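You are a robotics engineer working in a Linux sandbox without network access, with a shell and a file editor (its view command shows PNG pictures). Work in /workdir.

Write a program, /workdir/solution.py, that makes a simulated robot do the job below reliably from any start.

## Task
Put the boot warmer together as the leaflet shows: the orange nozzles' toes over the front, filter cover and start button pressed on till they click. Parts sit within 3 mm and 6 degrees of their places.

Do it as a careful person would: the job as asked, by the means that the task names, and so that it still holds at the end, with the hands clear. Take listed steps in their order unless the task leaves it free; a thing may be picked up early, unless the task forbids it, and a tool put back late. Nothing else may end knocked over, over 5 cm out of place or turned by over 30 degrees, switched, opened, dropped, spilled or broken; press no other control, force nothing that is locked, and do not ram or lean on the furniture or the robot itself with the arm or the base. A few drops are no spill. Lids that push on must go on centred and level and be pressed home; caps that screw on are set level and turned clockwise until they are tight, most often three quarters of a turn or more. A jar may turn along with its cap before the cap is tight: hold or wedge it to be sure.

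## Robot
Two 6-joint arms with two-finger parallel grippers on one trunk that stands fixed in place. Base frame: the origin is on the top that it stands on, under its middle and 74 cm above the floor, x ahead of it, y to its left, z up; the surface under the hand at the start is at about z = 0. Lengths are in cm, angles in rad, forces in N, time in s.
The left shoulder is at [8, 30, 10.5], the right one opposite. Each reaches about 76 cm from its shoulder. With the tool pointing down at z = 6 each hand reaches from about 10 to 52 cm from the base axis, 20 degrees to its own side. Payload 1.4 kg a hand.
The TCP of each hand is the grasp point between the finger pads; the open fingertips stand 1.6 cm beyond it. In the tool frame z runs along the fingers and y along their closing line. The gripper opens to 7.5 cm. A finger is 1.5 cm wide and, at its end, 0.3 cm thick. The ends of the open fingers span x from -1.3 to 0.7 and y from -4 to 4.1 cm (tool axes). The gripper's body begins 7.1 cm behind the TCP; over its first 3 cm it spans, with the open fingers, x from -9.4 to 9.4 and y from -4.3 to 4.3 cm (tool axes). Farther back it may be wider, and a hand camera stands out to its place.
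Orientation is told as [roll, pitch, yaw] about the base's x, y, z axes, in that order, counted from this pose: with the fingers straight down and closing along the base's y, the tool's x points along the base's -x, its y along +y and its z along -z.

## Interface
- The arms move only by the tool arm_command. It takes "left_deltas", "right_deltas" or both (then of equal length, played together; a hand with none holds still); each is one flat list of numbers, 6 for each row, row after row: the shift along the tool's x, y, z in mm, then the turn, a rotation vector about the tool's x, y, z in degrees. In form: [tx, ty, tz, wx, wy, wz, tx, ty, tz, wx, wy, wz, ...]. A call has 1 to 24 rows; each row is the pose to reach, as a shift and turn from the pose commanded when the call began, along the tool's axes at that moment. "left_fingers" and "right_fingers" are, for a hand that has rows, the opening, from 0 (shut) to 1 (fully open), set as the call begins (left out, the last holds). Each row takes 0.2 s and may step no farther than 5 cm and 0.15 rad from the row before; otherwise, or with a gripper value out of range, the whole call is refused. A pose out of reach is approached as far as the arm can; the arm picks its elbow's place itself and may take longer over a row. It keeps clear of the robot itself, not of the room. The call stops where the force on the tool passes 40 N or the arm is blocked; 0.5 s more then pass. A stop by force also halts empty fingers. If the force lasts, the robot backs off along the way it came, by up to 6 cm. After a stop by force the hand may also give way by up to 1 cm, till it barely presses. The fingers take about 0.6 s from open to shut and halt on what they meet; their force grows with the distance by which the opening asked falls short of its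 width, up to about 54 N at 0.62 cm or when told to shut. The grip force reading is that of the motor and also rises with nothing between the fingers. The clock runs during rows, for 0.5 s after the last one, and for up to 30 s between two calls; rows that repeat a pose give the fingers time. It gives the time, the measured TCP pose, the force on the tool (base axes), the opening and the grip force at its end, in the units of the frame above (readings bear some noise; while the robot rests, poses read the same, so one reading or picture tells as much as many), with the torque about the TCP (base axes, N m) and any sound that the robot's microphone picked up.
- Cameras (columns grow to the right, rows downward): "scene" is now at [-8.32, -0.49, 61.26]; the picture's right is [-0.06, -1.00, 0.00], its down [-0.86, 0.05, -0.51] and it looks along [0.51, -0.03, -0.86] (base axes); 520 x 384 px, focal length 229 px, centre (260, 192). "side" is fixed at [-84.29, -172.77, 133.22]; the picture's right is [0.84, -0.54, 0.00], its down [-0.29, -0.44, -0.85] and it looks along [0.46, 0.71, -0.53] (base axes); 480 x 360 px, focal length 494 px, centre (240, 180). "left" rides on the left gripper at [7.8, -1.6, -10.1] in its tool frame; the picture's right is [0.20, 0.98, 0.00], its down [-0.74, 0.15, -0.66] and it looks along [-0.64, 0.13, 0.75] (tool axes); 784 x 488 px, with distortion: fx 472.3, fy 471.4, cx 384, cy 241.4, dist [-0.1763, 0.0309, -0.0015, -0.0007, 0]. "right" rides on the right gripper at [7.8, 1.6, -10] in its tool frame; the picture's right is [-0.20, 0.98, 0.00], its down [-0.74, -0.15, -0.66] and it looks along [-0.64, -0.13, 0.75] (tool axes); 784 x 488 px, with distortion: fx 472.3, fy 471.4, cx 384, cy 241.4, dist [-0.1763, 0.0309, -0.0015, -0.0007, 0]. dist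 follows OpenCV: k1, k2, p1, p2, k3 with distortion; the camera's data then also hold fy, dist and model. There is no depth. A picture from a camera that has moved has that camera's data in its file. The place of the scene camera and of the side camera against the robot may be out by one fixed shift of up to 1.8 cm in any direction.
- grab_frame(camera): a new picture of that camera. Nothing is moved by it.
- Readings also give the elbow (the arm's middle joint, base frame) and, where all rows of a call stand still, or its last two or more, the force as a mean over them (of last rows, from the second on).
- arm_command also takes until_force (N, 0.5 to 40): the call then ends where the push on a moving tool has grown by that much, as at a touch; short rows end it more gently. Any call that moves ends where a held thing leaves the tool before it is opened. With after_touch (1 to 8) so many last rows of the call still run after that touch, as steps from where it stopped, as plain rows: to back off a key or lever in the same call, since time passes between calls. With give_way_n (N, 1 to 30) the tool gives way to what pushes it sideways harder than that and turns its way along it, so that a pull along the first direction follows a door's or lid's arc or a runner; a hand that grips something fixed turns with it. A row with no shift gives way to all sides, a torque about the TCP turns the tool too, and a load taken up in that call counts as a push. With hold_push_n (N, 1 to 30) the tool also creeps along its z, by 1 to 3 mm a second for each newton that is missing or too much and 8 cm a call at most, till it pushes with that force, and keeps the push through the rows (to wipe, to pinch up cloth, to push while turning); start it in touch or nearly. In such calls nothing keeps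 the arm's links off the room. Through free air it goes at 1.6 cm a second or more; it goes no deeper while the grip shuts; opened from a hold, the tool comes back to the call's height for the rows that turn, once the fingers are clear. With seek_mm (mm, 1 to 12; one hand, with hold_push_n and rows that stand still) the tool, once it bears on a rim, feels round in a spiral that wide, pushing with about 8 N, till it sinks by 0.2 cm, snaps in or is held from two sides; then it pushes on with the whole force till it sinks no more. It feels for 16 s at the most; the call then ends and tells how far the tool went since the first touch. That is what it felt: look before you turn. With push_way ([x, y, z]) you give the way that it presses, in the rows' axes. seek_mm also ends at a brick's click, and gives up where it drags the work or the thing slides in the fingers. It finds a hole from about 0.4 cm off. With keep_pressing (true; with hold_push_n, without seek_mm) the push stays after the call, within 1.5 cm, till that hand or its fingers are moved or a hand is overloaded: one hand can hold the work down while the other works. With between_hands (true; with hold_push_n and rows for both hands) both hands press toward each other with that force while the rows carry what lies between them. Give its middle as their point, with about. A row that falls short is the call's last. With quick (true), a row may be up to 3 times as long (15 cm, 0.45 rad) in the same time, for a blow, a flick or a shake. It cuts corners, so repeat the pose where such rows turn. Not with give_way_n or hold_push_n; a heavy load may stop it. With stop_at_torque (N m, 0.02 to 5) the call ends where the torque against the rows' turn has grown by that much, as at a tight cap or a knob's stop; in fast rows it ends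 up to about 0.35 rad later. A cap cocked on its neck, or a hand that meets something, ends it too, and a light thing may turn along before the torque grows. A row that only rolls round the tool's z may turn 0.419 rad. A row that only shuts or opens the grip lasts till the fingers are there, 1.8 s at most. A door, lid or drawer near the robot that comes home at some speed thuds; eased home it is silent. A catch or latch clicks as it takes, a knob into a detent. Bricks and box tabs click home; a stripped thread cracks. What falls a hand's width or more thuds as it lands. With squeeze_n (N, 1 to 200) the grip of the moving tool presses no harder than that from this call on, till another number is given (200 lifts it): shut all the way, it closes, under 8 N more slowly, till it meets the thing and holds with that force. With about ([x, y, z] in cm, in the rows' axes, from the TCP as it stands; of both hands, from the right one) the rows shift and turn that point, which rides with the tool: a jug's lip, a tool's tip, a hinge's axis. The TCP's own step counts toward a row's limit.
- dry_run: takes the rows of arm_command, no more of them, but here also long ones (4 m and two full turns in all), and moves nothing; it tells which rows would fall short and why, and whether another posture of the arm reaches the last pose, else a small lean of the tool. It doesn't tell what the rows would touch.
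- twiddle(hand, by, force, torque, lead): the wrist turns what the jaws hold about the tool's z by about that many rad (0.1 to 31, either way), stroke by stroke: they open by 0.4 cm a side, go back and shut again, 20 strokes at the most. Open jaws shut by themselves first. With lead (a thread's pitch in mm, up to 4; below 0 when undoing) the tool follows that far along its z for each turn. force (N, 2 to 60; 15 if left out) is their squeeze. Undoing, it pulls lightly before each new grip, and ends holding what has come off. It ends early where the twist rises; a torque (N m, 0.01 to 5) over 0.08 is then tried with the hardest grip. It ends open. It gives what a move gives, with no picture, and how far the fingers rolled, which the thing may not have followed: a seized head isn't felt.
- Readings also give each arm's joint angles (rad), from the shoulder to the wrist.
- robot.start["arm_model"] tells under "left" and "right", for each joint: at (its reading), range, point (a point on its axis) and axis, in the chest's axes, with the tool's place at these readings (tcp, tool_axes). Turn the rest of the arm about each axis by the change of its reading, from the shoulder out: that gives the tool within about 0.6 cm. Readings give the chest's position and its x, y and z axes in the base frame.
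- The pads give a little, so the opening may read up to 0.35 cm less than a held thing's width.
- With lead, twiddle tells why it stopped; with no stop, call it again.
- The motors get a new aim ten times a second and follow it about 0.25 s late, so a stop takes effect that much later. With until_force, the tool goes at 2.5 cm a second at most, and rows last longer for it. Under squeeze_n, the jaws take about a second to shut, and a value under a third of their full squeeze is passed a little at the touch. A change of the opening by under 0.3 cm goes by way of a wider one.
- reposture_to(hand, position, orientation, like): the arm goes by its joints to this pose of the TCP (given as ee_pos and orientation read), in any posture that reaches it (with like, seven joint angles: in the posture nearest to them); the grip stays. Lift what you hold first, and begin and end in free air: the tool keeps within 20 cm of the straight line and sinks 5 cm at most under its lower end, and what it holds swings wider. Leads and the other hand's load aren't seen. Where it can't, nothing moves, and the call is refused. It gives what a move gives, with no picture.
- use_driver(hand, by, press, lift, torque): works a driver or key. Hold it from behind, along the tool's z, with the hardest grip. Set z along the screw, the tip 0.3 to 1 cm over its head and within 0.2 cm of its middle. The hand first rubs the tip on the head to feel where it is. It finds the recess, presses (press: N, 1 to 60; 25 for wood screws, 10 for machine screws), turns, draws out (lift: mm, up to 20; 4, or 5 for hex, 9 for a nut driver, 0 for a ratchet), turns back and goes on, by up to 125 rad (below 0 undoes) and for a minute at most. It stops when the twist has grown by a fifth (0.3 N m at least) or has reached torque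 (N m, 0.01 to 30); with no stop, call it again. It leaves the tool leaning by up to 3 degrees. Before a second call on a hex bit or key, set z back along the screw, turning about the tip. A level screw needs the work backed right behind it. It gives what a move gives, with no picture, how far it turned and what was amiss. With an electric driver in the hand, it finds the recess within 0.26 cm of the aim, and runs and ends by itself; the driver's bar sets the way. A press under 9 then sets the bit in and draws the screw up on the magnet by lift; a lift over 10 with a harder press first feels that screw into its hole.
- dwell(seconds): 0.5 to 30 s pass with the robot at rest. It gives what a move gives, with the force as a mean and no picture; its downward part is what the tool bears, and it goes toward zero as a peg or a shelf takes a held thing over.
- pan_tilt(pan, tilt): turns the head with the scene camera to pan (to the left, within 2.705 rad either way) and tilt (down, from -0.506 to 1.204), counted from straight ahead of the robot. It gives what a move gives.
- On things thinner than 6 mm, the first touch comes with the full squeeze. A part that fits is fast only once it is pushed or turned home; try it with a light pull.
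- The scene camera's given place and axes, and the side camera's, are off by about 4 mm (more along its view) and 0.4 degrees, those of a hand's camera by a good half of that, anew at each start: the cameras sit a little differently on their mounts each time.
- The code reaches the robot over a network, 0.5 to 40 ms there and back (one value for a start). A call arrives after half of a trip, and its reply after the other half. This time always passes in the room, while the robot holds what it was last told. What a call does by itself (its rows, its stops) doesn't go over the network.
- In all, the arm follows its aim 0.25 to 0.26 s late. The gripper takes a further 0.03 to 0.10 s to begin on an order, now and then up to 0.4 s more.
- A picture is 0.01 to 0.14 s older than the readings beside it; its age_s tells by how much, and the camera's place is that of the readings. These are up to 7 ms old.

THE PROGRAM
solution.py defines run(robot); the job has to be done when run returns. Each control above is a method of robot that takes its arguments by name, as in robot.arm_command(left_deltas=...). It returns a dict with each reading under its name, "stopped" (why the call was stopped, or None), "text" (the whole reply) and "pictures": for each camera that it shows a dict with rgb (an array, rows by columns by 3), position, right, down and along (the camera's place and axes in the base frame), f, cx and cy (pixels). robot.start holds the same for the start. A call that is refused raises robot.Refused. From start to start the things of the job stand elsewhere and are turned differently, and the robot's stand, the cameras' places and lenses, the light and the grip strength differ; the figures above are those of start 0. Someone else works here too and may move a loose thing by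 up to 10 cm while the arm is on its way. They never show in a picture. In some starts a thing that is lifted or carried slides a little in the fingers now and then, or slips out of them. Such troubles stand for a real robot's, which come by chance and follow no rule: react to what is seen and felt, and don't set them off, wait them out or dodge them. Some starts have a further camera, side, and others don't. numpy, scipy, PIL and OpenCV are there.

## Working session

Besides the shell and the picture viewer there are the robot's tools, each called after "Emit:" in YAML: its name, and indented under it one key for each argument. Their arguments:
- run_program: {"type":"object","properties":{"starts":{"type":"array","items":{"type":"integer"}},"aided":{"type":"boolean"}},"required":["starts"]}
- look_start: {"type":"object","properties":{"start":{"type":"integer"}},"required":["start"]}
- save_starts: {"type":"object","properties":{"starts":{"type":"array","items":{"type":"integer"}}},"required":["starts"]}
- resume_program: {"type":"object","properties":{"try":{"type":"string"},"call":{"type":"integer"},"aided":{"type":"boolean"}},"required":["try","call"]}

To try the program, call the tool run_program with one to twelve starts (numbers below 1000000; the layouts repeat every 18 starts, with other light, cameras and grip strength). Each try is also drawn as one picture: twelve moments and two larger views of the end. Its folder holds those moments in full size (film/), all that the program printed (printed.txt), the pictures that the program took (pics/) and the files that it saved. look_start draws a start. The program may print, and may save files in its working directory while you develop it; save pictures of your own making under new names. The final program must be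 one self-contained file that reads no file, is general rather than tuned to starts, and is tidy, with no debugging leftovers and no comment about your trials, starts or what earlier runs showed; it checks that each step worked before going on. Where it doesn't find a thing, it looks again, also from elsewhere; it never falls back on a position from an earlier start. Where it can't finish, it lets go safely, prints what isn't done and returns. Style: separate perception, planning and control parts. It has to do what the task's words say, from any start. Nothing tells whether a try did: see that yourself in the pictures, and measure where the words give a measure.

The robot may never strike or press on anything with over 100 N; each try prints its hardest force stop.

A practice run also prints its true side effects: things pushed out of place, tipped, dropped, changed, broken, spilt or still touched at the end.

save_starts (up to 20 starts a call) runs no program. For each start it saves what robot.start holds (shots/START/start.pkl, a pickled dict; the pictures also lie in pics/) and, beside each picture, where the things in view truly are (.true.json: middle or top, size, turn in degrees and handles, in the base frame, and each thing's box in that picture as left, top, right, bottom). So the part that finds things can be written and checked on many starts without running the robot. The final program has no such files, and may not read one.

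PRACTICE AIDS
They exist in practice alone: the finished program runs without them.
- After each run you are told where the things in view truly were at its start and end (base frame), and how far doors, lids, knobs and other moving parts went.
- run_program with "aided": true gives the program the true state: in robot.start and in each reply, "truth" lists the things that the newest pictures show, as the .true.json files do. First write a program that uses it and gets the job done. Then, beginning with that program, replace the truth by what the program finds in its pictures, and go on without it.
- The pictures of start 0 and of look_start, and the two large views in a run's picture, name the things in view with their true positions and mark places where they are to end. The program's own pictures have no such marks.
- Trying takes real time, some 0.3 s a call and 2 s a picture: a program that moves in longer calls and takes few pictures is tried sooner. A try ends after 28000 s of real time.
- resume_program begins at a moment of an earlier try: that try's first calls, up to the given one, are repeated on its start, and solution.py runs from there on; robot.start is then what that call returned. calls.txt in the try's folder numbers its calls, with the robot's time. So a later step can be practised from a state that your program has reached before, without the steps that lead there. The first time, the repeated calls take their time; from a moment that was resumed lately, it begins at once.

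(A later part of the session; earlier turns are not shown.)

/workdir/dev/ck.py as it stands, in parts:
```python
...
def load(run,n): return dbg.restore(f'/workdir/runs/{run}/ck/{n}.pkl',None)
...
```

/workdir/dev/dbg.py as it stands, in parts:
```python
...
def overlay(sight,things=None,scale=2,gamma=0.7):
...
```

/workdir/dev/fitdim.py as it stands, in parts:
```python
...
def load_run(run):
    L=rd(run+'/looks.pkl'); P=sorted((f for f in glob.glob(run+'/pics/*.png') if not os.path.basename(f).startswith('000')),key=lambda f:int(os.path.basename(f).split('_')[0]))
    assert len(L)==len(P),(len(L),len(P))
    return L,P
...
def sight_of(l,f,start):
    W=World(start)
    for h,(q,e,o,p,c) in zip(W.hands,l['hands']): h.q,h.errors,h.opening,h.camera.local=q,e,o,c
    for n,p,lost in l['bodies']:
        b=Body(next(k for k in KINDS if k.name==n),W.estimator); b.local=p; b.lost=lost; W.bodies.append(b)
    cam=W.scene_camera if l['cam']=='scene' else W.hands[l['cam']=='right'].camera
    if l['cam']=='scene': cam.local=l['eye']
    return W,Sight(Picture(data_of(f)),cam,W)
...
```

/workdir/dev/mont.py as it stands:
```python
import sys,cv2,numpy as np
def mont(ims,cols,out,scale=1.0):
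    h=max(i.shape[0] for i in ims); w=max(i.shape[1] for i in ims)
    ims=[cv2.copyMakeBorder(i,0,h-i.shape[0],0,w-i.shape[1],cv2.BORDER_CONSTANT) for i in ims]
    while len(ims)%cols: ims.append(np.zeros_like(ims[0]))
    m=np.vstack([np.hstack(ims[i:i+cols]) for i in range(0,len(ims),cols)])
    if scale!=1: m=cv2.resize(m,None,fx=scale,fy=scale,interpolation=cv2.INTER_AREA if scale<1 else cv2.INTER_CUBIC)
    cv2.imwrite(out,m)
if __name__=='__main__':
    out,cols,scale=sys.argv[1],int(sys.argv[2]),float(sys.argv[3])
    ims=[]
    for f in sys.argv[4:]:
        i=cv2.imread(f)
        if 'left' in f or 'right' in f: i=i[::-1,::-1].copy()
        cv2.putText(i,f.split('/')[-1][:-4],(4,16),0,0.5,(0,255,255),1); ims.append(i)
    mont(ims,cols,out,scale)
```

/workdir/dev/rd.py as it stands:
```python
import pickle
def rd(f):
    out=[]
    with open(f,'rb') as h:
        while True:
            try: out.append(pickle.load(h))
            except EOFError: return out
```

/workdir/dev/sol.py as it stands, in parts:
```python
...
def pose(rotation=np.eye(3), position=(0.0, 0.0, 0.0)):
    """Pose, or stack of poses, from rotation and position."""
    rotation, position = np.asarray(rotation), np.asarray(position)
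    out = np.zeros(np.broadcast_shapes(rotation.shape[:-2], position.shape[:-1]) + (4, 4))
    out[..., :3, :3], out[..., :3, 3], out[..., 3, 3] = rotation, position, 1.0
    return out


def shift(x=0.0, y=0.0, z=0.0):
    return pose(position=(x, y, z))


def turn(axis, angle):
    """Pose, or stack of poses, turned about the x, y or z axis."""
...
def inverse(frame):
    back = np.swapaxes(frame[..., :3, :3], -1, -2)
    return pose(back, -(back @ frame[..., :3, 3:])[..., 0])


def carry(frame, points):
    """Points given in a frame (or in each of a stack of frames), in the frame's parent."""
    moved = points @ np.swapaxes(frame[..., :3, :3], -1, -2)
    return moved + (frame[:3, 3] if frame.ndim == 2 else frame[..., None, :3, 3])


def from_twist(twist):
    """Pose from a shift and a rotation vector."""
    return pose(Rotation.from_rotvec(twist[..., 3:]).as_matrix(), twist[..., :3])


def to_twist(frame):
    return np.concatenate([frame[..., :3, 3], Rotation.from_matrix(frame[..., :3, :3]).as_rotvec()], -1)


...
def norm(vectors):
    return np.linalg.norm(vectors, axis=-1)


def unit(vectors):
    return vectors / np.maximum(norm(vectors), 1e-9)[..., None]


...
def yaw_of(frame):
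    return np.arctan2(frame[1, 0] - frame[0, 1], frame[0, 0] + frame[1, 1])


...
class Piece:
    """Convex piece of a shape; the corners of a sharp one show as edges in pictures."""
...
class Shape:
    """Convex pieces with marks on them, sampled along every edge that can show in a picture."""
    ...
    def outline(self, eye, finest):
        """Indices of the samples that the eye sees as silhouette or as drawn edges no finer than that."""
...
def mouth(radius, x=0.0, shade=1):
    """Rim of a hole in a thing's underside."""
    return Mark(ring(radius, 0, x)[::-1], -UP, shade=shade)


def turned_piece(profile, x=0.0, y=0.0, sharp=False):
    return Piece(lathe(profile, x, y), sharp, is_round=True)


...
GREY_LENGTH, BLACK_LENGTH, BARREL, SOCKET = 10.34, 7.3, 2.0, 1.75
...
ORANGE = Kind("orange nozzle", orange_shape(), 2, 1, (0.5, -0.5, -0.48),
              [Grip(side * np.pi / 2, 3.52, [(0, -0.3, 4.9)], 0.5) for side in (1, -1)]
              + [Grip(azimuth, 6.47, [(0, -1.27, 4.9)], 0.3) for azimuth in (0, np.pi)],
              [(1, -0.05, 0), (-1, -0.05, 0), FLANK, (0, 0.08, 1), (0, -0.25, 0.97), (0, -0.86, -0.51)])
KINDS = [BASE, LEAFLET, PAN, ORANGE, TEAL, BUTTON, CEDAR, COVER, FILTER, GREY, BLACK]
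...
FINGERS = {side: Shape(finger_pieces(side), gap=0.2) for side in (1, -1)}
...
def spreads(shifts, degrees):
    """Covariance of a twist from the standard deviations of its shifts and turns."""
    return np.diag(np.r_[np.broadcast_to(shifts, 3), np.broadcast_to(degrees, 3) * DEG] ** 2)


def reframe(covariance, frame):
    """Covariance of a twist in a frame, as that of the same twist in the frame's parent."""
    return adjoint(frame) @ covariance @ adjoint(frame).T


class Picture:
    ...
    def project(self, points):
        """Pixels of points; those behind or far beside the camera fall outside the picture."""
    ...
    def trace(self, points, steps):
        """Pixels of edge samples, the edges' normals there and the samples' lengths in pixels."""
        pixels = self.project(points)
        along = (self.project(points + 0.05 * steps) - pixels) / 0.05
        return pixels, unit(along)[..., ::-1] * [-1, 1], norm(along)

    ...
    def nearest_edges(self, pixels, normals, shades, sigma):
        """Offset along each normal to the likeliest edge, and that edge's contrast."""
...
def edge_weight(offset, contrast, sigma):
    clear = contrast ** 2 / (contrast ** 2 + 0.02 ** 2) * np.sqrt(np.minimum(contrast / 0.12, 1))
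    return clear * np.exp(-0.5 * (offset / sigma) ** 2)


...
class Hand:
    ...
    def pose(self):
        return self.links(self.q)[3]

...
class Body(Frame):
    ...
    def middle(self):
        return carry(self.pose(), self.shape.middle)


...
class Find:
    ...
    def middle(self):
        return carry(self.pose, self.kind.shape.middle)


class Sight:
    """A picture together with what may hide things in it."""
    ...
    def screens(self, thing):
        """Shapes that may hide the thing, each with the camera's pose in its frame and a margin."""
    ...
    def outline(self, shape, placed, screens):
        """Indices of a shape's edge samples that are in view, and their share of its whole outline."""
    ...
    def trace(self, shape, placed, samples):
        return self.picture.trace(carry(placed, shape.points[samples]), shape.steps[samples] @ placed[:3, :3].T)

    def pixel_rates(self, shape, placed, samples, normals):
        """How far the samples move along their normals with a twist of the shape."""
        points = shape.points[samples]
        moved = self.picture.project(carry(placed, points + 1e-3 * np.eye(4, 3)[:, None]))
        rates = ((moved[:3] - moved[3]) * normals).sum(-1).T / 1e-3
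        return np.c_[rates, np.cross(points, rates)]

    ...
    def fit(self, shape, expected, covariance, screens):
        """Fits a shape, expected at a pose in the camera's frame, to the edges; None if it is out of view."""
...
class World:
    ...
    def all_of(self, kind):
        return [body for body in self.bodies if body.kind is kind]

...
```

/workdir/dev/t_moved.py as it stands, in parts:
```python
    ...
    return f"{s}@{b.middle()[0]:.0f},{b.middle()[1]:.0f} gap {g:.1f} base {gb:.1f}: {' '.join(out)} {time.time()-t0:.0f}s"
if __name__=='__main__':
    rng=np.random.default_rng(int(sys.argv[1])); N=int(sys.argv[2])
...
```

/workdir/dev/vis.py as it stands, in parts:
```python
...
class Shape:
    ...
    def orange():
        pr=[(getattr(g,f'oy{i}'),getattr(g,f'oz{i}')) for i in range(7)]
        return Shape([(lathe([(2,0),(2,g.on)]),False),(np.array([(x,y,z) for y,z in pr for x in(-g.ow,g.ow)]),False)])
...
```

```bash
cd /workdir; ls runs/032_start211/pics | sed -n 325,345p; cat dev/fitdim.py | head -50; cat dev/t_bias.py | head -60
```

```text
492_right.json
492_right.png
494_right.json
494_right.png
498_right.json
498_right.png
501_right.json
501_right.png
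507_right.json
507_right.png
511_scene.json
511_scene.png
513_left.json
513_left.png
515_left.json
515_left.png
517_scene.json
517_scene.png
519_right.json
519_right.png
521_right.json
"""fit shape parameters on stored looks"""
import sys,os,json,glob; sys.path.insert(0,'/workdir/dev'); os.environ['NOSAVE']='1'
import numpy as np, pickle, cv2, sol, dbg
from sol import *
from rd import rd
from PIL import Image
np.set_printoptions(suppress=True,linewidth=200,precision=3)
def load_run(run):
    L=rd(run+'/looks.pkl'); P=sorted((f for f in glob.glob(run+'/pics/*.png') if not os.path.basename(f).startswith('000')),key=lambda f:int(os.path.basename(f).split('_')[0]))
    assert len(L)==len(P),(len(L),len(P))
    return L,P
def data_of(f):
    d=json.load(open(f[:-4]+'.json')); d['rgb']=np.array(Image.open(f).convert('RGB')); return d
def sight_of(l,f,start):
    W=World(start)
    for h,(q,e,o,p,c) in zip(W.hands,l['hands']): h.q,h.errors,h.opening,h.camera.local=q,e,o,c
    for n,p,lost in l['bodies']:
        b=Body(next(k for k in KINDS if k.name==n),W.estimator); b.local=p; b.lost=lost; W.bodies.append(b)
    cam=W.scene_camera if l['cam']=='scene' else W.hands[l['cam']=='right'].camera
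    if l['cam']=='scene': cam.local=l['eye']
    return W,Sight(Picture(data_of(f)),cam,W)
def resid(s,shape,placed,screens,cov=spreads(0.15,1.0)):
    m=s.fit(shape,placed,cov,screens)
    if m is None: return None,None,None
    sm,_=s.outline(shape,m.pose,screens); u,n,L=s.trace(shape,m.pose,sm); o,c=s.picture.nearest_edges(u,n,shape.shade[sm],1.5)
    return m,(np.minimum(o*o,2.0**2)*(c>0.014)+4*(c<=0.014))@L/L.sum(),(sm,u,n,o,c)
from fitdim import *
import collections,gc
dbg.LOG[0]=open('/dev/null','w')
start=pickle.load(open('/workdir/shots/0/start.pkl','rb'))
NM={'drip pan':(PAN,.8),'long grey tube':(GREY,5.15),'short black tube':(BLACK,3.65),'orange boot nozzle':(ORANGE,3.16),'teal glove nozzle':(TEAL,3.4),'air filter':(FILTER,1.6),'cedar cartridge':(CEDAR,1.6),'filter cover':(COVER,1.9),'start button':(BUTTON,.87)}
R=collections.defaultdict(list)
for run in sorted(sum((glob.glob('/workdir/runs/'+a) for a in sys.argv[1:]),[])):
    try: L,Pp=load_run(run)
    except Exception as e: continue
    k=collections.Counter()
    for l,f in zip(L,Pp):
        if l['cam']=='scene' or not l['truth']: continue
        h=l['hands'][l['cam']=='right']; tb=[x for x in l['truth'] if x['name']=='boot warmer base']
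        t=[x for x in l['truth'] if x['name'] in NM and norm(h[3][:3,3]-x['centre'])<2.5 and x['centre'][2]-NM[x['name']][1]>6.2 and x.get('tilt',0)<3]
        if not t or not tb or h[2]>6.6: continue
        t=t[0]; kind,zc=NM[t['name']]
        if k[kind]>=3: continue
        k[kind]+=1
        W,s=sight_of(l,f,start); b=min(W.all_of(kind),key=lambda b:norm(b.middle()-t['centre'])); W.hands[l['cam']=='right'].held=b
        if norm(b.middle()-t['centre'])>1.5: continue
        c=np.array(t['centre'])+W.base.middle()-tb[0]['centre']+[0,0,0.15]; sh=kind.shape
        T=shift(*(c-b.middle()))@b.pose()@shift(z=sh.middle[2]-zc); P0=inverse(s.camera.pose())@T
        m=s.fit(sh,P0,reframe(spreads(0.3,1),shift(*sh.middle)),s.screens(b))
        if m:
            e=carry(m.pose,sh.middle)-carry(P0,sh.middle); ray=unit(carry(P0,sh.middle)); w=s.camera.pose()[:3,:3]@e; fw=unit((s.camera.pose()[:3,:3]@ray)[:2])
            R[kind.name].append((e@ray,w[:2]@fw,w[0]*fw[1]-w[1]*fw[0],w[2],m.support))
        gc.collect()
for k,E in R.items(): E=np.array(E); print(f'{k:16s}',len(E),'ray,fwd,side,z,support',np.median(E,0).round(3),E.std(0).round(2))
```

```bash
cd /workdir/dev; cat > /tmp/t1.py <<'EOF'
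from fitdim import *
dbg.LOG[0]=open('/dev/null','w')
run='/workdir/runs/032_start211'
L,P=load_run(run)
start=pickle.load(open('/workdir/shots/0/start.pkl','rb'))
ims=[]
for n in (162,164,165,176,183):
    l=L[n]; W,s=sight_of(l,P[n],start)
    t=[x for x in l['truth'] if 'orange' in x['name']]
    tb=[x for x in l['truth'] if x['name']=='boot warmer base']
    print(n,[(x['centre'],x.get('turn'),x.get('tilt')) for x in t])
    b=min(W.all_of(ORANGE),key=lambda b:b.middle()[2]) 
    b=W.all_of(ORANGE)[0] if W.all_of(ORANGE)[0].middle()[0]<30 or W.all_of(ORANGE)[1].middle()[2]>21 else W.all_of(ORANGE)[1]
    print(' est',b.pose()[:3,3],np.degrees(yaw_of(b.pose())), b.lost)
    T=shift(17.05,-1.0,0)@turn('z',np.radians(-150))
    P0=inverse(s.camera.pose())@T
    b.lost=False
    for cov in (spreads((0.3,0.3,0.02),(0.15,0.15,3)),spreads(0.3,1),spreads(0.5,4)):
        m=s.fit(ORANGE.shape,P0,cov,s.screens(b))
        print('  ',round(m.support,2),round(m.shown,2),dbg.tw(inverse(P0)@m.pose))
    b.local=s.camera.pose()@m.pose
    ims.append(dbg.overlay(s,[b],scale=2))
    px=s.picture.project(carry(m.pose,ORANGE.shape.middle)); c=(np.array([784,488])-px)*2
    x0=int(np.clip(c[0]-250,0,1568-500)); y0=int(np.clip(c[1]-280,0,976-560))
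    ims[-1]=ims[-1][y0:y0+560,x0:x0+500]
cv2.imwrite('/workdir/v/m.png',np.hstack(ims[:4]))
EOF
PYTHONPATH=.:$PYTHONPATH python3 /tmp/t1.py
```

```text
162 [([33.6, -15.2, 22.6], None, 0), ([16.5, 0.6, 3.2], None, 0)]
 est [16.95  -1.013  0.012] -149.4252961931377 False
   0.82 1.0 [ 0.094 -0.034  0.021 -0.013  0.018  0.534]
   0.85 1.0 [0.093 0.021 0.105 0.116 0.113 0.558]
   0.86 1.0 [0.093 0.021 0.105 0.139 0.112 0.575]
164 [([33.6, -15.2, 22.6], None, 0), ([16.5, 0.6, 3.2], None, 0)]
 est [16.955 -0.883  0.029] -149.6845781402898 False
   0.82 0.81 [-0.022  0.317  0.01  -0.022  0.027 -0.592]
   0.83 0.81 [-0.022  0.204  0.037 -0.444  0.202 -0.328]
   0.83 0.81 [-0.022  0.209  0.035 -0.565  0.223 -0.419]
165 [([33.6, -15.2, 22.6], None, 0), ([16.5, 0.6, 3.2], None, 0)]
 est [16.953 -0.878  0.03 ] -149.69819813811762 True
   0.62 0.92 [ 0.047 -0.051  0.005 -0.019 -0.005 -0.184]
   0.72 0.92 [ 0.058 -0.205  0.163  1.633  0.366  0.998]
   0.73 0.93 [ 0.058 -0.183  0.161  2.055  0.294  1.115]
176 [([33.6, -15.2, 22.6], None, 0), ([16.5, 0.6, 3.2], None, 0)]
 est [16.035  0.795  0.002] 30.71175044263336 True
   0.8 0.86 [-0.047 -0.078  0.054 -0.23   0.17   0.31 ]
   0.9 0.86 [-0.063 -0.06   0.085 -0.592  0.495  0.272]
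   0.9 0.86 [-0.065 -0.078  0.075 -0.688  0.495  0.4  ]
183 [([33.6, -15.2, 22.6], None, 0), ([16.5, 0.6, 3.2], None, 0)]
 est [15.87   1.155 -0.003] 30.78673254638692 True
   0.83 1.0 [-0.07  -0.04   0.01   0.02  -0.013  0.036]
   0.87 1.0 [-0.143 -0.133  0.114 -0.239  0.913  0.295]
   0.88 1.0 [-0.155 -0.18   0.127 -0.607  1.076  0.316]
```

View /workdir/v/m.png

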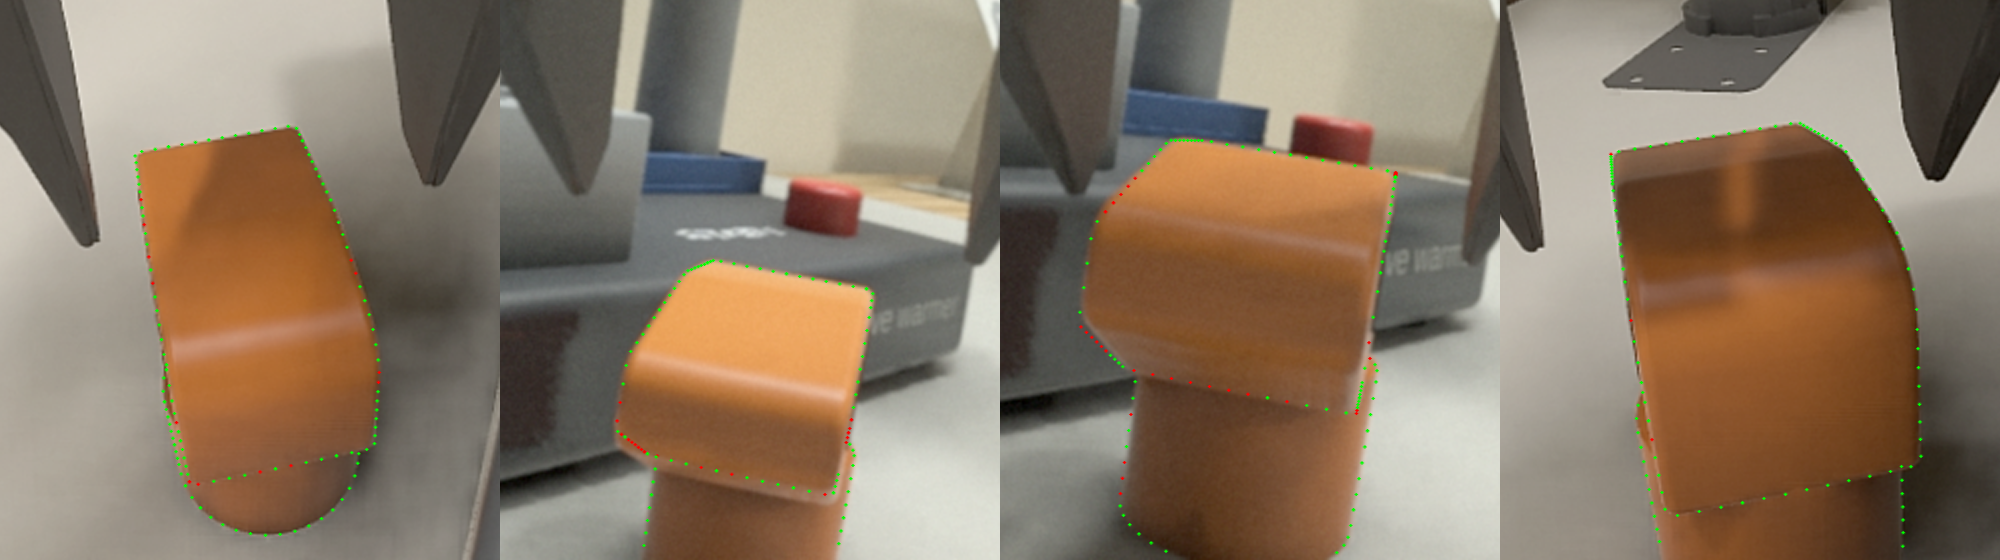

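```bash
cd /workdir/dev; cat > /tmp/t2.py <<'EOF'
import glob,re,collections,numpy as np
R=collections.defaultdict(list)
for f in sorted(glob.glob('/workdir/runs/0[23][0-9]_*/log.txt')):
    if int(f.split('/')[3][:3])<24: continue
    L=open(f).read().split('\n'); kind=None
    for i,l in enumerate(L):
        if l.startswith('TRANSFER') and 'none' not in l:
            w=l.split()[1:3]; kind={'drip':'pan','start':'butto','filter':'cover','air':'air','cedar':'cedar','grey':'grey','black':'black','teal':'teal','orange':'orang'}[w[0]]
        if 'pick moved' in l and 'LOOK' in L[i-1]:
            s=[(float(a),float(b)) for a,b in re.findall(kind+r':([\d.]+)/([\d.]+)',L[i-1])]
            if s: R[kind,l.split()[-1]].append((s[0][0],f.split('/')[3],i))
for k in sorted(R):
    v=np.array([x[0] for x in R[k]]); print(k,len(v),np.percentile(v,[0,2,10,50]).round(2),[x for x in sorted(R[k])[:4] if x[0]<0.66])
EOF
python3 /tmp/t2.py
```

```text
('air', '0.0') 18 [0.67 0.67 0.7  0.8 ] []
('air', '2.5') 18 [0.7  0.71 0.72 0.78] []
('black', '0.0') 37 [0.76 0.77 0.82 0.89] []
('black', '2.5') 38 [0.77 0.8  0.83 0.87] []
('butto', '0.0') 16 [0.85 0.86 0.9  0.95] []
('butto', '2.5') 18 [0.85 0.86 0.88 0.97] []
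('cedar', '0.0') 20 [0.15 0.38 0.8  0.93] [(0.15, '031_start200', 58)]
('cedar', '2.5') 20 [0.9  0.9  0.9  0.92] []
('cover', '0.0') 21 [0.87 0.87 0.87 0.9 ] []
('cover', '2.5') 23 [0.84 0.87 0.92 0.94] []
('grey', '0.0') 72 [0.7  0.73 0.76 0.82] []
('grey', '2.5') 75 [0.66 0.69 0.74 0.83] []
('orang', '0.0') 72 [0.48 0.53 0.69 0.82] [(0.48, '032_start211', 617), (0.53, '032_start210', 465), (0.53, '032_start211', 569), (0.53, '032_start211', 592)]
('orang', '2.5') 74 [0.57 0.61 0.72 0.85] [(0.57, '032_start210', 462), (0.58, '032_start211', 603), (0.65, '028_start181', 530)]
('pan', '0.0') 21 [0.91 0.91 0.92 0.97] []
('pan', '2.5') 21 [0.89 0.91 0.95 0.97] []
('teal', '0.0') 36 [0.78 0.82 0.85 0.88] []
('teal', '2.5') 36 [0.88 0.89 0.91 0.93] []
```

```bash
cd /workdir/dev; cat > t_orange.py <<'EOF'
"""collect close views of the orange nozzle: /tmp/orange.pkl"""
from fitdim import *
import gc
dbg.LOG[0]=open('/dev/null','w')
start=pickle.load(open('/workdir/shots/0/start.pkl','rb'))
out=[]; rng=np.random.default_rng(0)
for run in sorted(sum((glob.glob('/workdir/runs/'+a) for a in sys.argv[1:]),[])):
    try: L,Pp=load_run(run)
    except Exception as e: print(run,e); continue
    c=[]
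    for l,f in zip(L,Pp):
        if l['cam']=='scene' or not l['truth']: continue
        for i,(n,p,lost) in enumerate(l['bodies']):
            if n!='orange nozzle': continue
            mid=carry(p,ORANGE.shape.middle); d=norm(mid-l['eye'][:3,3])
            ok=any('orange' in t['name'] and norm(mid-t['centre'])<1.3 for t in l['truth'])
            if d<24 and ok: c.append((l,f,i,d))
    for k in rng.permutation(len(c))[:14]:
        l,f,i,d=c[k]; W,s=sight_of(l,f,start); b=W.bodies[i]; b.lost=False
        for h in W.hands:
            if norm(h.pose()[:3,3]-b.middle())<2.5 and h.opening<3.8: h.held=b
        P0=inverse(s.camera.pose())@b.pose(); sc=s.screens(b)
        m=s.fit(b.shape,P0,reframe(spreads(0.15,1.5),shift(*b.shape.middle)),sc)
        if m and m.shown>0.5:
            pic=s.picture; pic.edge_maps={}; pic.rgb=None; pic.smooth=pic.smooth.astype(np.float16)
            sc=[(NAME,e,mg) for sh,e,mg in sc for NAME in [next((k.name for k in KINDS if k.shape is sh),None) or next(k for k in FINGERS if FINGERS[k] is sh)]]
            out.append(dict(run=run,n=l['n'],d=d,pic=pic,depth=s.robot_depth.astype(np.float16),screens=sc,pose=m.pose,sup=m.support,eye=l['eye']))
        gc.collect()
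    print(run,len(c),len(out),flush=True)
pickle.dump(out,open('/tmp/orange.pkl','wb'))
EOF
time python3 t_orange.py '032_*'; free -g; nproc
```

```text
/workdir/runs/032_start210 55 3
/workdir/runs/032_start211 99 10
/workdir/runs/032_start212 69 13
/workdir/runs/032_start213 73 16
/workdir/runs/032_start214 69 21
/workdir/runs/032_start215 79 26
/workdir/runs/032_start216 78 29
/workdir/runs/032_start217 149 29
/workdir/runs/032_start218 65 34
/workdir/runs/032_start219 69 36
               total        used        free      shared  buff/cache   available
Mem:               3           0           2           0           0           3
Swap:              0           0           0
2
real	0m18.308s
user	0m15.588s
sys	0m1.043s
```

```bash
cd /workdir/dev; python3 - <<'EOF'
s=open('t_orange.py').read()
s=s.replace("if d<24 and ok: c.append","v=carry(inverse(l['eye']),mid)\n            if d<24 and ok and v[2]>0 and abs(v[0]/v[2])<0.7 and abs(v[1]/v[2])<0.45: c.append")
s=s.replace("[:14]","[:13]")
open('t_orange.py','w').write(s)
EOF
time python3 t_orange.py '032_*'
cat > t_orange2.py <<'EOF'
from fitdim import *
from scipy.optimize import least_squares
D=pickle.load(open('/tmp/orange.pkl','rb'))
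S=[]
for d in D:
    s=Sight.__new__(Sight); s.picture=d['pic']; s.picture.smooth=s.picture.smooth.astype(np.float32); s.robot_depth=d['depth'].astype(np.float32); s.random=np.random.default_rng(0); s.world=None
    d['screens']=[(FINGERS[n] if n in FINGERS else next(k.shape for k in KINDS if k.name==n),e,m) for n,e,m in d['screens']]; d['s']=s
def evaluate(shape,D=D):
    R=[]
    for d in D:
        s=d['s']; P=d['pose']
        for sig in (2.5,1.5,1.2):
            sm,_=s.outline(shape,P,d['screens']); u,n,L=s.trace(shape,P,sm); o,c=s.picture.nearest_edges(u,n,shape.shade[sm],sig)
            w=edge_weight(o,c,sig)*np.minimum(L/8,1)/1.44; J=s.pixel_rates(shape,P,sm,n)
            cov=reframe(spreads(0.15,1.5),shift(*shape.middle)); tw=to_twist(inverse(d['pose'])@P)
            P=P@from_twist(np.linalg.solve(np.eye(6)+cov@J.T@(J*w[:,None]),cov@J.T@(o*w)-tw))
        u,n,L=s.trace(shape,P,sm); o,c=s.picture.nearest_edges(u,n,shape.shade[sm],1.5); L=np.minimum(L/8,1)
        on=c**4/(c**4+0.014**4)/(1+(o/1.1)**4)
        R.append((on@L/L.sum(),((np.minimum(o*o,6)*(c>0.014)+6*(c<=0.014))@L/L.sum()),d['d']))
    return np.array(R)
SIDE0=[(1.97, 2.87), (1.93, 5.55), (1.39, 6.13), (-1.23, 6.32), (-4.46, 5.48), (-4.52, 4.25), (-1.98, 2.87)]
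def make(side,half,ch,barrel=2.0,neck=2.9):
    side=np.array(side); pts=[(x,y,z) for y,z in side for x in (-half+ch,half-ch)]
    if ch>0:
        a=unit(side-np.roll(side,1,0)); b=unit(np.roll(side,-1,0)-side); na=a[:,::-1]*[-1,1]; nb=b[:,::-1]*[-1,1]
        inner=side+ch*(na+nb)/(1+(na*nb).sum(1))[:,None]
        pts+=[(x,y,z) for y,z in inner for x in (-half,half)]
    return Shape([turned_piece([(barrel,0),(barrel,neck)]),Piece(np.array(pts))],[mouth(SOCKET)])
if __name__=='__main__':
    import time
    for half,ch in ((1.76,0),(1.78,0.05),(1.8,0.1),(1.8,0.15),(1.8,0.25)):
        t=time.time(); R=evaluate(make(SIDE0,half,ch)); print(half,ch,len(R),R[:,:2].mean(0),np.percentile(R[:,0],[0,5,25]),round(time.time()-t,1))
EOF
python3 t_orange2.py
```

```text
/workdir/runs/032_start210 20 13
/workdir/runs/032_start211 31 25
/workdir/runs/032_start212 25 38
/workdir/runs/032_start213 23 51
/workdir/runs/032_start214 25 64
/workdir/runs/032_start215 28 77
/workdir/runs/032_start216 24 90
/workdir/runs/032_start217 27 102
/workdir/runs/032_start218 23 114
/workdir/runs/032_start219 29 126
1.76 0 126 [0.833 0.673] [0.398 0.686 0.801] 0.9
1.78 0.05 126 [0.836 0.669] [0.385 0.686 0.808] 1.0
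1.8 0.1 126 [0.834 0.672] [0.38  0.678 0.798] 0.9
1.8 0.15 126 [0.832 0.683] [0.365 0.66  0.791] 0.9
1.8 0.25 126 [0.792 0.873] [0.328 0.63  0.758] 0.8
real	0m26.122s
user	0m23.452s
sys	0m2.223s
```

```bash
cd /workdir/dev; cat > /tmp/t3.py <<'EOF'
from t_orange2 import *
side=[(1.97,2.87),(1.93,5.55),(1.39,6.13),(-1.23,6.32),(-4.3,5.52),(-4.5,5.25),(-4.52,4.4),(-4.35,4.15),(-1.98,2.87)]
x=np.r_[np.ravel(side),1.78,0.08,2.0,2.9]
def f(x,D=D):
    R=evaluate(make(x[:-4].reshape(-1,2),x[-4],max(x[-3],0),x[-2],x[-1]),D); return R[:,1].mean(),R
best,R=f(x); print(best,flush=True)
for step in (0.08,0.05,0.03,0.02):
    for i in range(len(x)):
        for sgn in (1,-1):
            better=False
            while True:
                y=x.copy(); y[i]+=sgn*step*(0.5 if i in(len(x)-4,len(x)-2) else 1); v,r=f(y)
                if v<best-0.0005: best,x,R,better=v,y,r,True
                else: break
            if better: break
    print(step,round(best,4),R[:,0].mean().round(3),np.percentile(R[:,0],[0,5,25]),x[:-4].reshape(-1,2).round(2).tolist(),x[-4:],flush=True)
print(sorted((round(r[0],2),round(r[2]),d['run'][-3:],d['n']) for r,d in zip(R,D))[:12])
EOF
time PYTHONPATH=.:$PYTHONPATH python3 /tmp/t3.py
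```

```text
0.6647827033053353
0.08 0.5617 0.854 [0.386 0.761 0.829] [[1.97, 2.79], [1.93, 5.55], [1.31, 6.13], [-1.31, 6.32], [-4.38, 5.6], [-4.5, 5.33], [-4.6, 4.4], [-4.27, 4.15], [-2.14, 2.87]] [1.78 0.08 2.   2.98]
0.05 0.4617 0.875 [0.418 0.749 0.852] [[1.92, 2.84], [1.93, 5.55], [1.31, 6.13], [-1.31, 6.37], [-4.28, 5.65], [-4.55, 5.38], [-4.6, 4.3], [-4.27, 4.15], [-2.14, 2.87]] [1.78 0.08 2.   2.98]
0.03 0.4254 0.887 [0.429 0.792 0.861] [[1.92, 2.84], [1.93, 5.55], [1.37, 6.16], [-1.28, 6.4], [-4.28, 5.65], [-4.58, 5.38], [-4.6, 4.27], [-4.27, 4.18], [-2.14, 2.87]] [1.78  0.08  1.985 2.98 ]
0.02 0.4073 0.893 [0.426 0.808 0.879] [[1.92, 2.84], [1.93, 5.55], [1.33, 6.2], [-1.28, 6.4], [-4.26, 5.65], [-4.58, 5.38], [-4.58, 4.27], [-4.27, 4.2], [-2.14, 2.87]] [1.78  0.08  1.985 2.98 ]
[(np.float64(0.43), 21, '210', 79), (np.float64(0.52), 23, '210', 39), (np.float64(0.53), 20, '210', 80), (np.float64(0.61), 17, '210', 138), (np.float64(0.73), 21, '210', 137), (np.float64(0.79), 14, '214', 157), (np.float64(0.81), 17, '216', 130), (np.float64(0.82), 12, '213', 159), (np.float64(0.82), 13, '212', 166), (np.float64(0.82), 13, '217', 234), (np.float64(0.83), 14, '215', 171), (np.float64(0.83), 15, '213', 155)]
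real	2m56.951s
user	2m54.896s
sys	0m0.568s
```

```bash
cd /workdir/dev; grep -h -A12 '"orange boot nozzle"' ../shots/0/pics/*scene.true.json | head -30; python3 -c "
import json,glob
for t in json.load(open(glob.glob('../shots/0/pics/*scene.true.json')[0])):
    print(t) if 'orange' in str(t) else None
" 2>&1 | head; cat > /tmp/t3.py <<'EOF'
from t_orange2 import *
import t_orange2
side=[[1.92, 2.84], [1.93, 5.55], [1.72,5.9],[1.33, 6.2], [0,6.32],[-1.28, 6.4], [-2.8,6.04],[-4.26, 5.65], [-4.58, 5.38], [-4.58, 4.27], [-3.3,3.52],[-2.14, 2.87]]
x=np.r_[np.ravel(side),1.78,0.08,1.985,2.98]
def f(x,D=D):
    R=evaluate(make(x[:-4].reshape(-1,2),x[-4],max(x[-3],0),x[-2],x[-1]),D); return R[:,1].mean(),R
best,R=f(x); print(best,flush=True)
for step in (0.08,0.04,0.02,0.02):
    for i in range(len(x)):
        for sgn in (1,-1):
            better=False
            while True:
                y=x.copy(); y[i]+=sgn*step*(0.5 if i in(len(x)-4,len(x)-2) else 1); v,r=f(y)
                if v<best-0.0004: best,x,R,better=v,y,r,True
                else: break
            if better: break
    print(step,round(best,4),R[:,0].mean().round(3),np.percentile(R[:,0],[0,5,25]),x[:-4].reshape(-1,2).round(2).tolist(),x[-4:],flush=True)
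print(sorted((round(float(r[0]),2),round(r[2]),d['run'][-3:],d['n']) for r,d in zip(R,D))[:12])
EOF
time PYTHONPATH=.:$PYTHONPATH python3 /tmp/t3.py; cd ..;  python3 dev/mont.py v/m.png 2 0.6 runs/032_start210/ov/079.jpg runs/032_start210/ov/039.jpg runs/032_start210/ov/138.jpg runs/032_start210/ov/137.jpg
```

```text
{"time_s": 0.0, "things": [{"name": "boot warmer base", "centre": [32.5, -10.4, 3.6], "size": [30.0, 18.0, 7.2], "yaw": -169.0, "tilt": 0, "foot_top_z": [0.0, 7.2], "box": [243, 128, 329, 223]}, {"name": "drip pan", "centre": [35.4, 7.9, 0.8], "size": [28.0, 5.6, 1.6], "yaw": -3.0, "tilt": 0, "foot_top_z": [0.0, 1.6], "box": [211, 137, 235, 211]}, {"name": "long grey tube", "centre": [45.7, 22.8, 5.2], "size": [4.0, 4.0, 10.3], "yaw": 136.0, "tilt": 0, "foot_top_z": [0.0, 10.3], "box": [167, 124, 187, 155]}, {"name": "long grey tube", "centre": [7.7, 14.9, 5.2], "size": [4.0, 4.0, 10.3], "yaw": -146.0, "tilt": 0, "foot_top_z": [0.0, 10.3], "box": [179, 241, 204, 267]}, {"name": "long grey tube", "centre": [17.3, -38.9, 5.2], "size": [4.0, 4.0, 10.3], "yaw": 23.0, "tilt": 0, "foot_top_z": [0.0, 10.3]}, {"name": "long grey tube", "centre": [50.1, -42.5, 5.2], "size": [4.0, 4.0, 10.3], "yaw": -57.0, "tilt": 0, "foot_top_z": [0.0, 10.3], "box": [359, 107, 380, 136]}, {"name": "short black tube", "centre": [25.3, 36.1, 3.7], "size": [4.0, 4.0, 7.3], "yaw": -178.0, "tilt": 0, "foot_top_z": [0.0, 7.3], "box": [110, 187, 136, 210]}, {"name": "orange boot nozzle", "centre": [23.5, 16.8, 3.2], "size": [4.0, 6.6, 6.4], "yaw": -104.0, "tilt": 0, "foot_top_z": [0.0, 6.4], "box": [179, 186, 202, 210]}, {"name": "teal glove nozzle", "centre": [37.9, 19.4, 3.4], "size": [4.0, 4.0, 6.8], "yaw": -91.0, "tilt": 0, "foot_top_z": [0.0, 6.8], "box": [180, 152, 196, 173]}, {"name":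 "short black tube", "centre": [22.8, -28.9, 3.7], "size": [4.0, 4.0, 7.3], "yaw": -133.0, "tilt": 0, "foot_top_z": [0.0, 7.3], "box": [339, 182, 360, 205]}, {"name": "orange boot nozzle", "centre": [29.6, -44.0, 3.2], "size": [4.0, 6.6, 6.4], "yaw": -95.0, "tilt": 0, "foot_top_z": [0.0, 6.4]}, {"name": "teal glove nozzle", "centre": [35.8, -37.5, 3.4], "size": [4.0, 4.0, 6.8], "yaw": -76.0, "tilt": 0, "foot_top_z": [0.0, 6.8], "box": [355, 148, 373, 169]}, {"name": "air filter", "centre": [30.3, -28.5, 1.6], "size": [3.2, 3.2, 3.2], "yaw": -110.0, "tilt": 0, "foot_top_z": [0.0, 3.2], "box": [333, 169, 347, 183]}, {"name": "cedar cartridge", "centre": [49.7, -34.7, 1.6], "size": [2.4, 2.4, 3.2], "yaw": -58.0, "tilt": 0, "foot_top_z": [0.0, 3.2], "box": [339, 125, 348, 136]}, {"name": "filter cover", "centre": [40.5, -51.3, 1.9], "size": [9.9, 5.3, 3.8], "yaw": 95.0, "tilt": 0, "foot_top_z": [0.0, 3.8], "box": [380, 139, 386, 156]}, {"name": "start button", "centre": [23.7, 23.0, 0.9], "size": [2.8, 2.8, 1.7], "yaw": -87.0, "tilt": 0, "foot_top_z": [0.0, 1.7], "box": [166, 200, 178, 211]}]}
0.4235502919109456
0.08 0.3978 0.896 [0.408 0.801 0.894] [[1.92, 2.84], [1.93, 5.47], [1.64, 5.9], [1.25, 6.2], [0.08, 6.32], [-1.28, 6.4], [-2.64, 6.04], [-4.26, 5.65], [-4.58, 5.38], [-4.58, 4.27], [-3.22, 3.68], [-2.14, 2.87]] [1.78  0.08  1.985 3.06 ]
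0.04 0.389 0.899 [0.432 0.814 0.888] [[1.92, 2.88], [1.93, 5.47], [1.68, 5.9], [1.21, 6.24], [0.08, 6.32], [-1.28, 6.4], [-2.64, 6.08], [-4.26, 5.65], [-4.58, 5.38], [-4.62, 4.27], [-3.22, 3.68], [-2.14, 2.87]] [1.78  0.08  1.985 3.06 ]
0.02 0.3793 0.901 [0.421 0.821 0.89 ] [[1.92, 2.88], [1.93, 5.47], [1.68, 5.9], [1.17, 6.24], [0.1, 6.32], [-1.28, 6.4], [-2.62, 6.08], [-4.26, 5.65], [-4.58, 5.38], [-4.6, 4.27], [-3.22, 3.68], [-2.14, 2.87]] [1.78  0.1   1.985 3.04 ]
0.02 0.3742 0.902 [0.417 0.822 0.895] [[1.92, 2.88], [1.95, 5.47], [1.68, 5.9], [1.17, 6.24], [0.1, 6.32], [-1.28, 6.4], [-2.62, 6.08], [-4.26, 5.67], [-4.6, 5.38], [-4.6, 4.27], [-3.22, 3.68], [-2.14, 2.87]] [1.78  0.1   1.985 3.04 ]
[(0.42, 21, '210', 79), (0.52, 20, '210', 80), (0.54, 23, '210', 39), (0.6, 17, '210', 138), (0.71, 21, '210', 137), (0.82, 14, '214', 157), (0.82, 17, '216', 130), (0.83, 13, '217', 234), (0.84, 13, '212', 166), (0.85, 12, '213', 159), (0.85, 13, '213', 156), (0.85, 15, '213', 155)]
real	3m22.435s
user	3m21.279s
sys	0m0.570s
```

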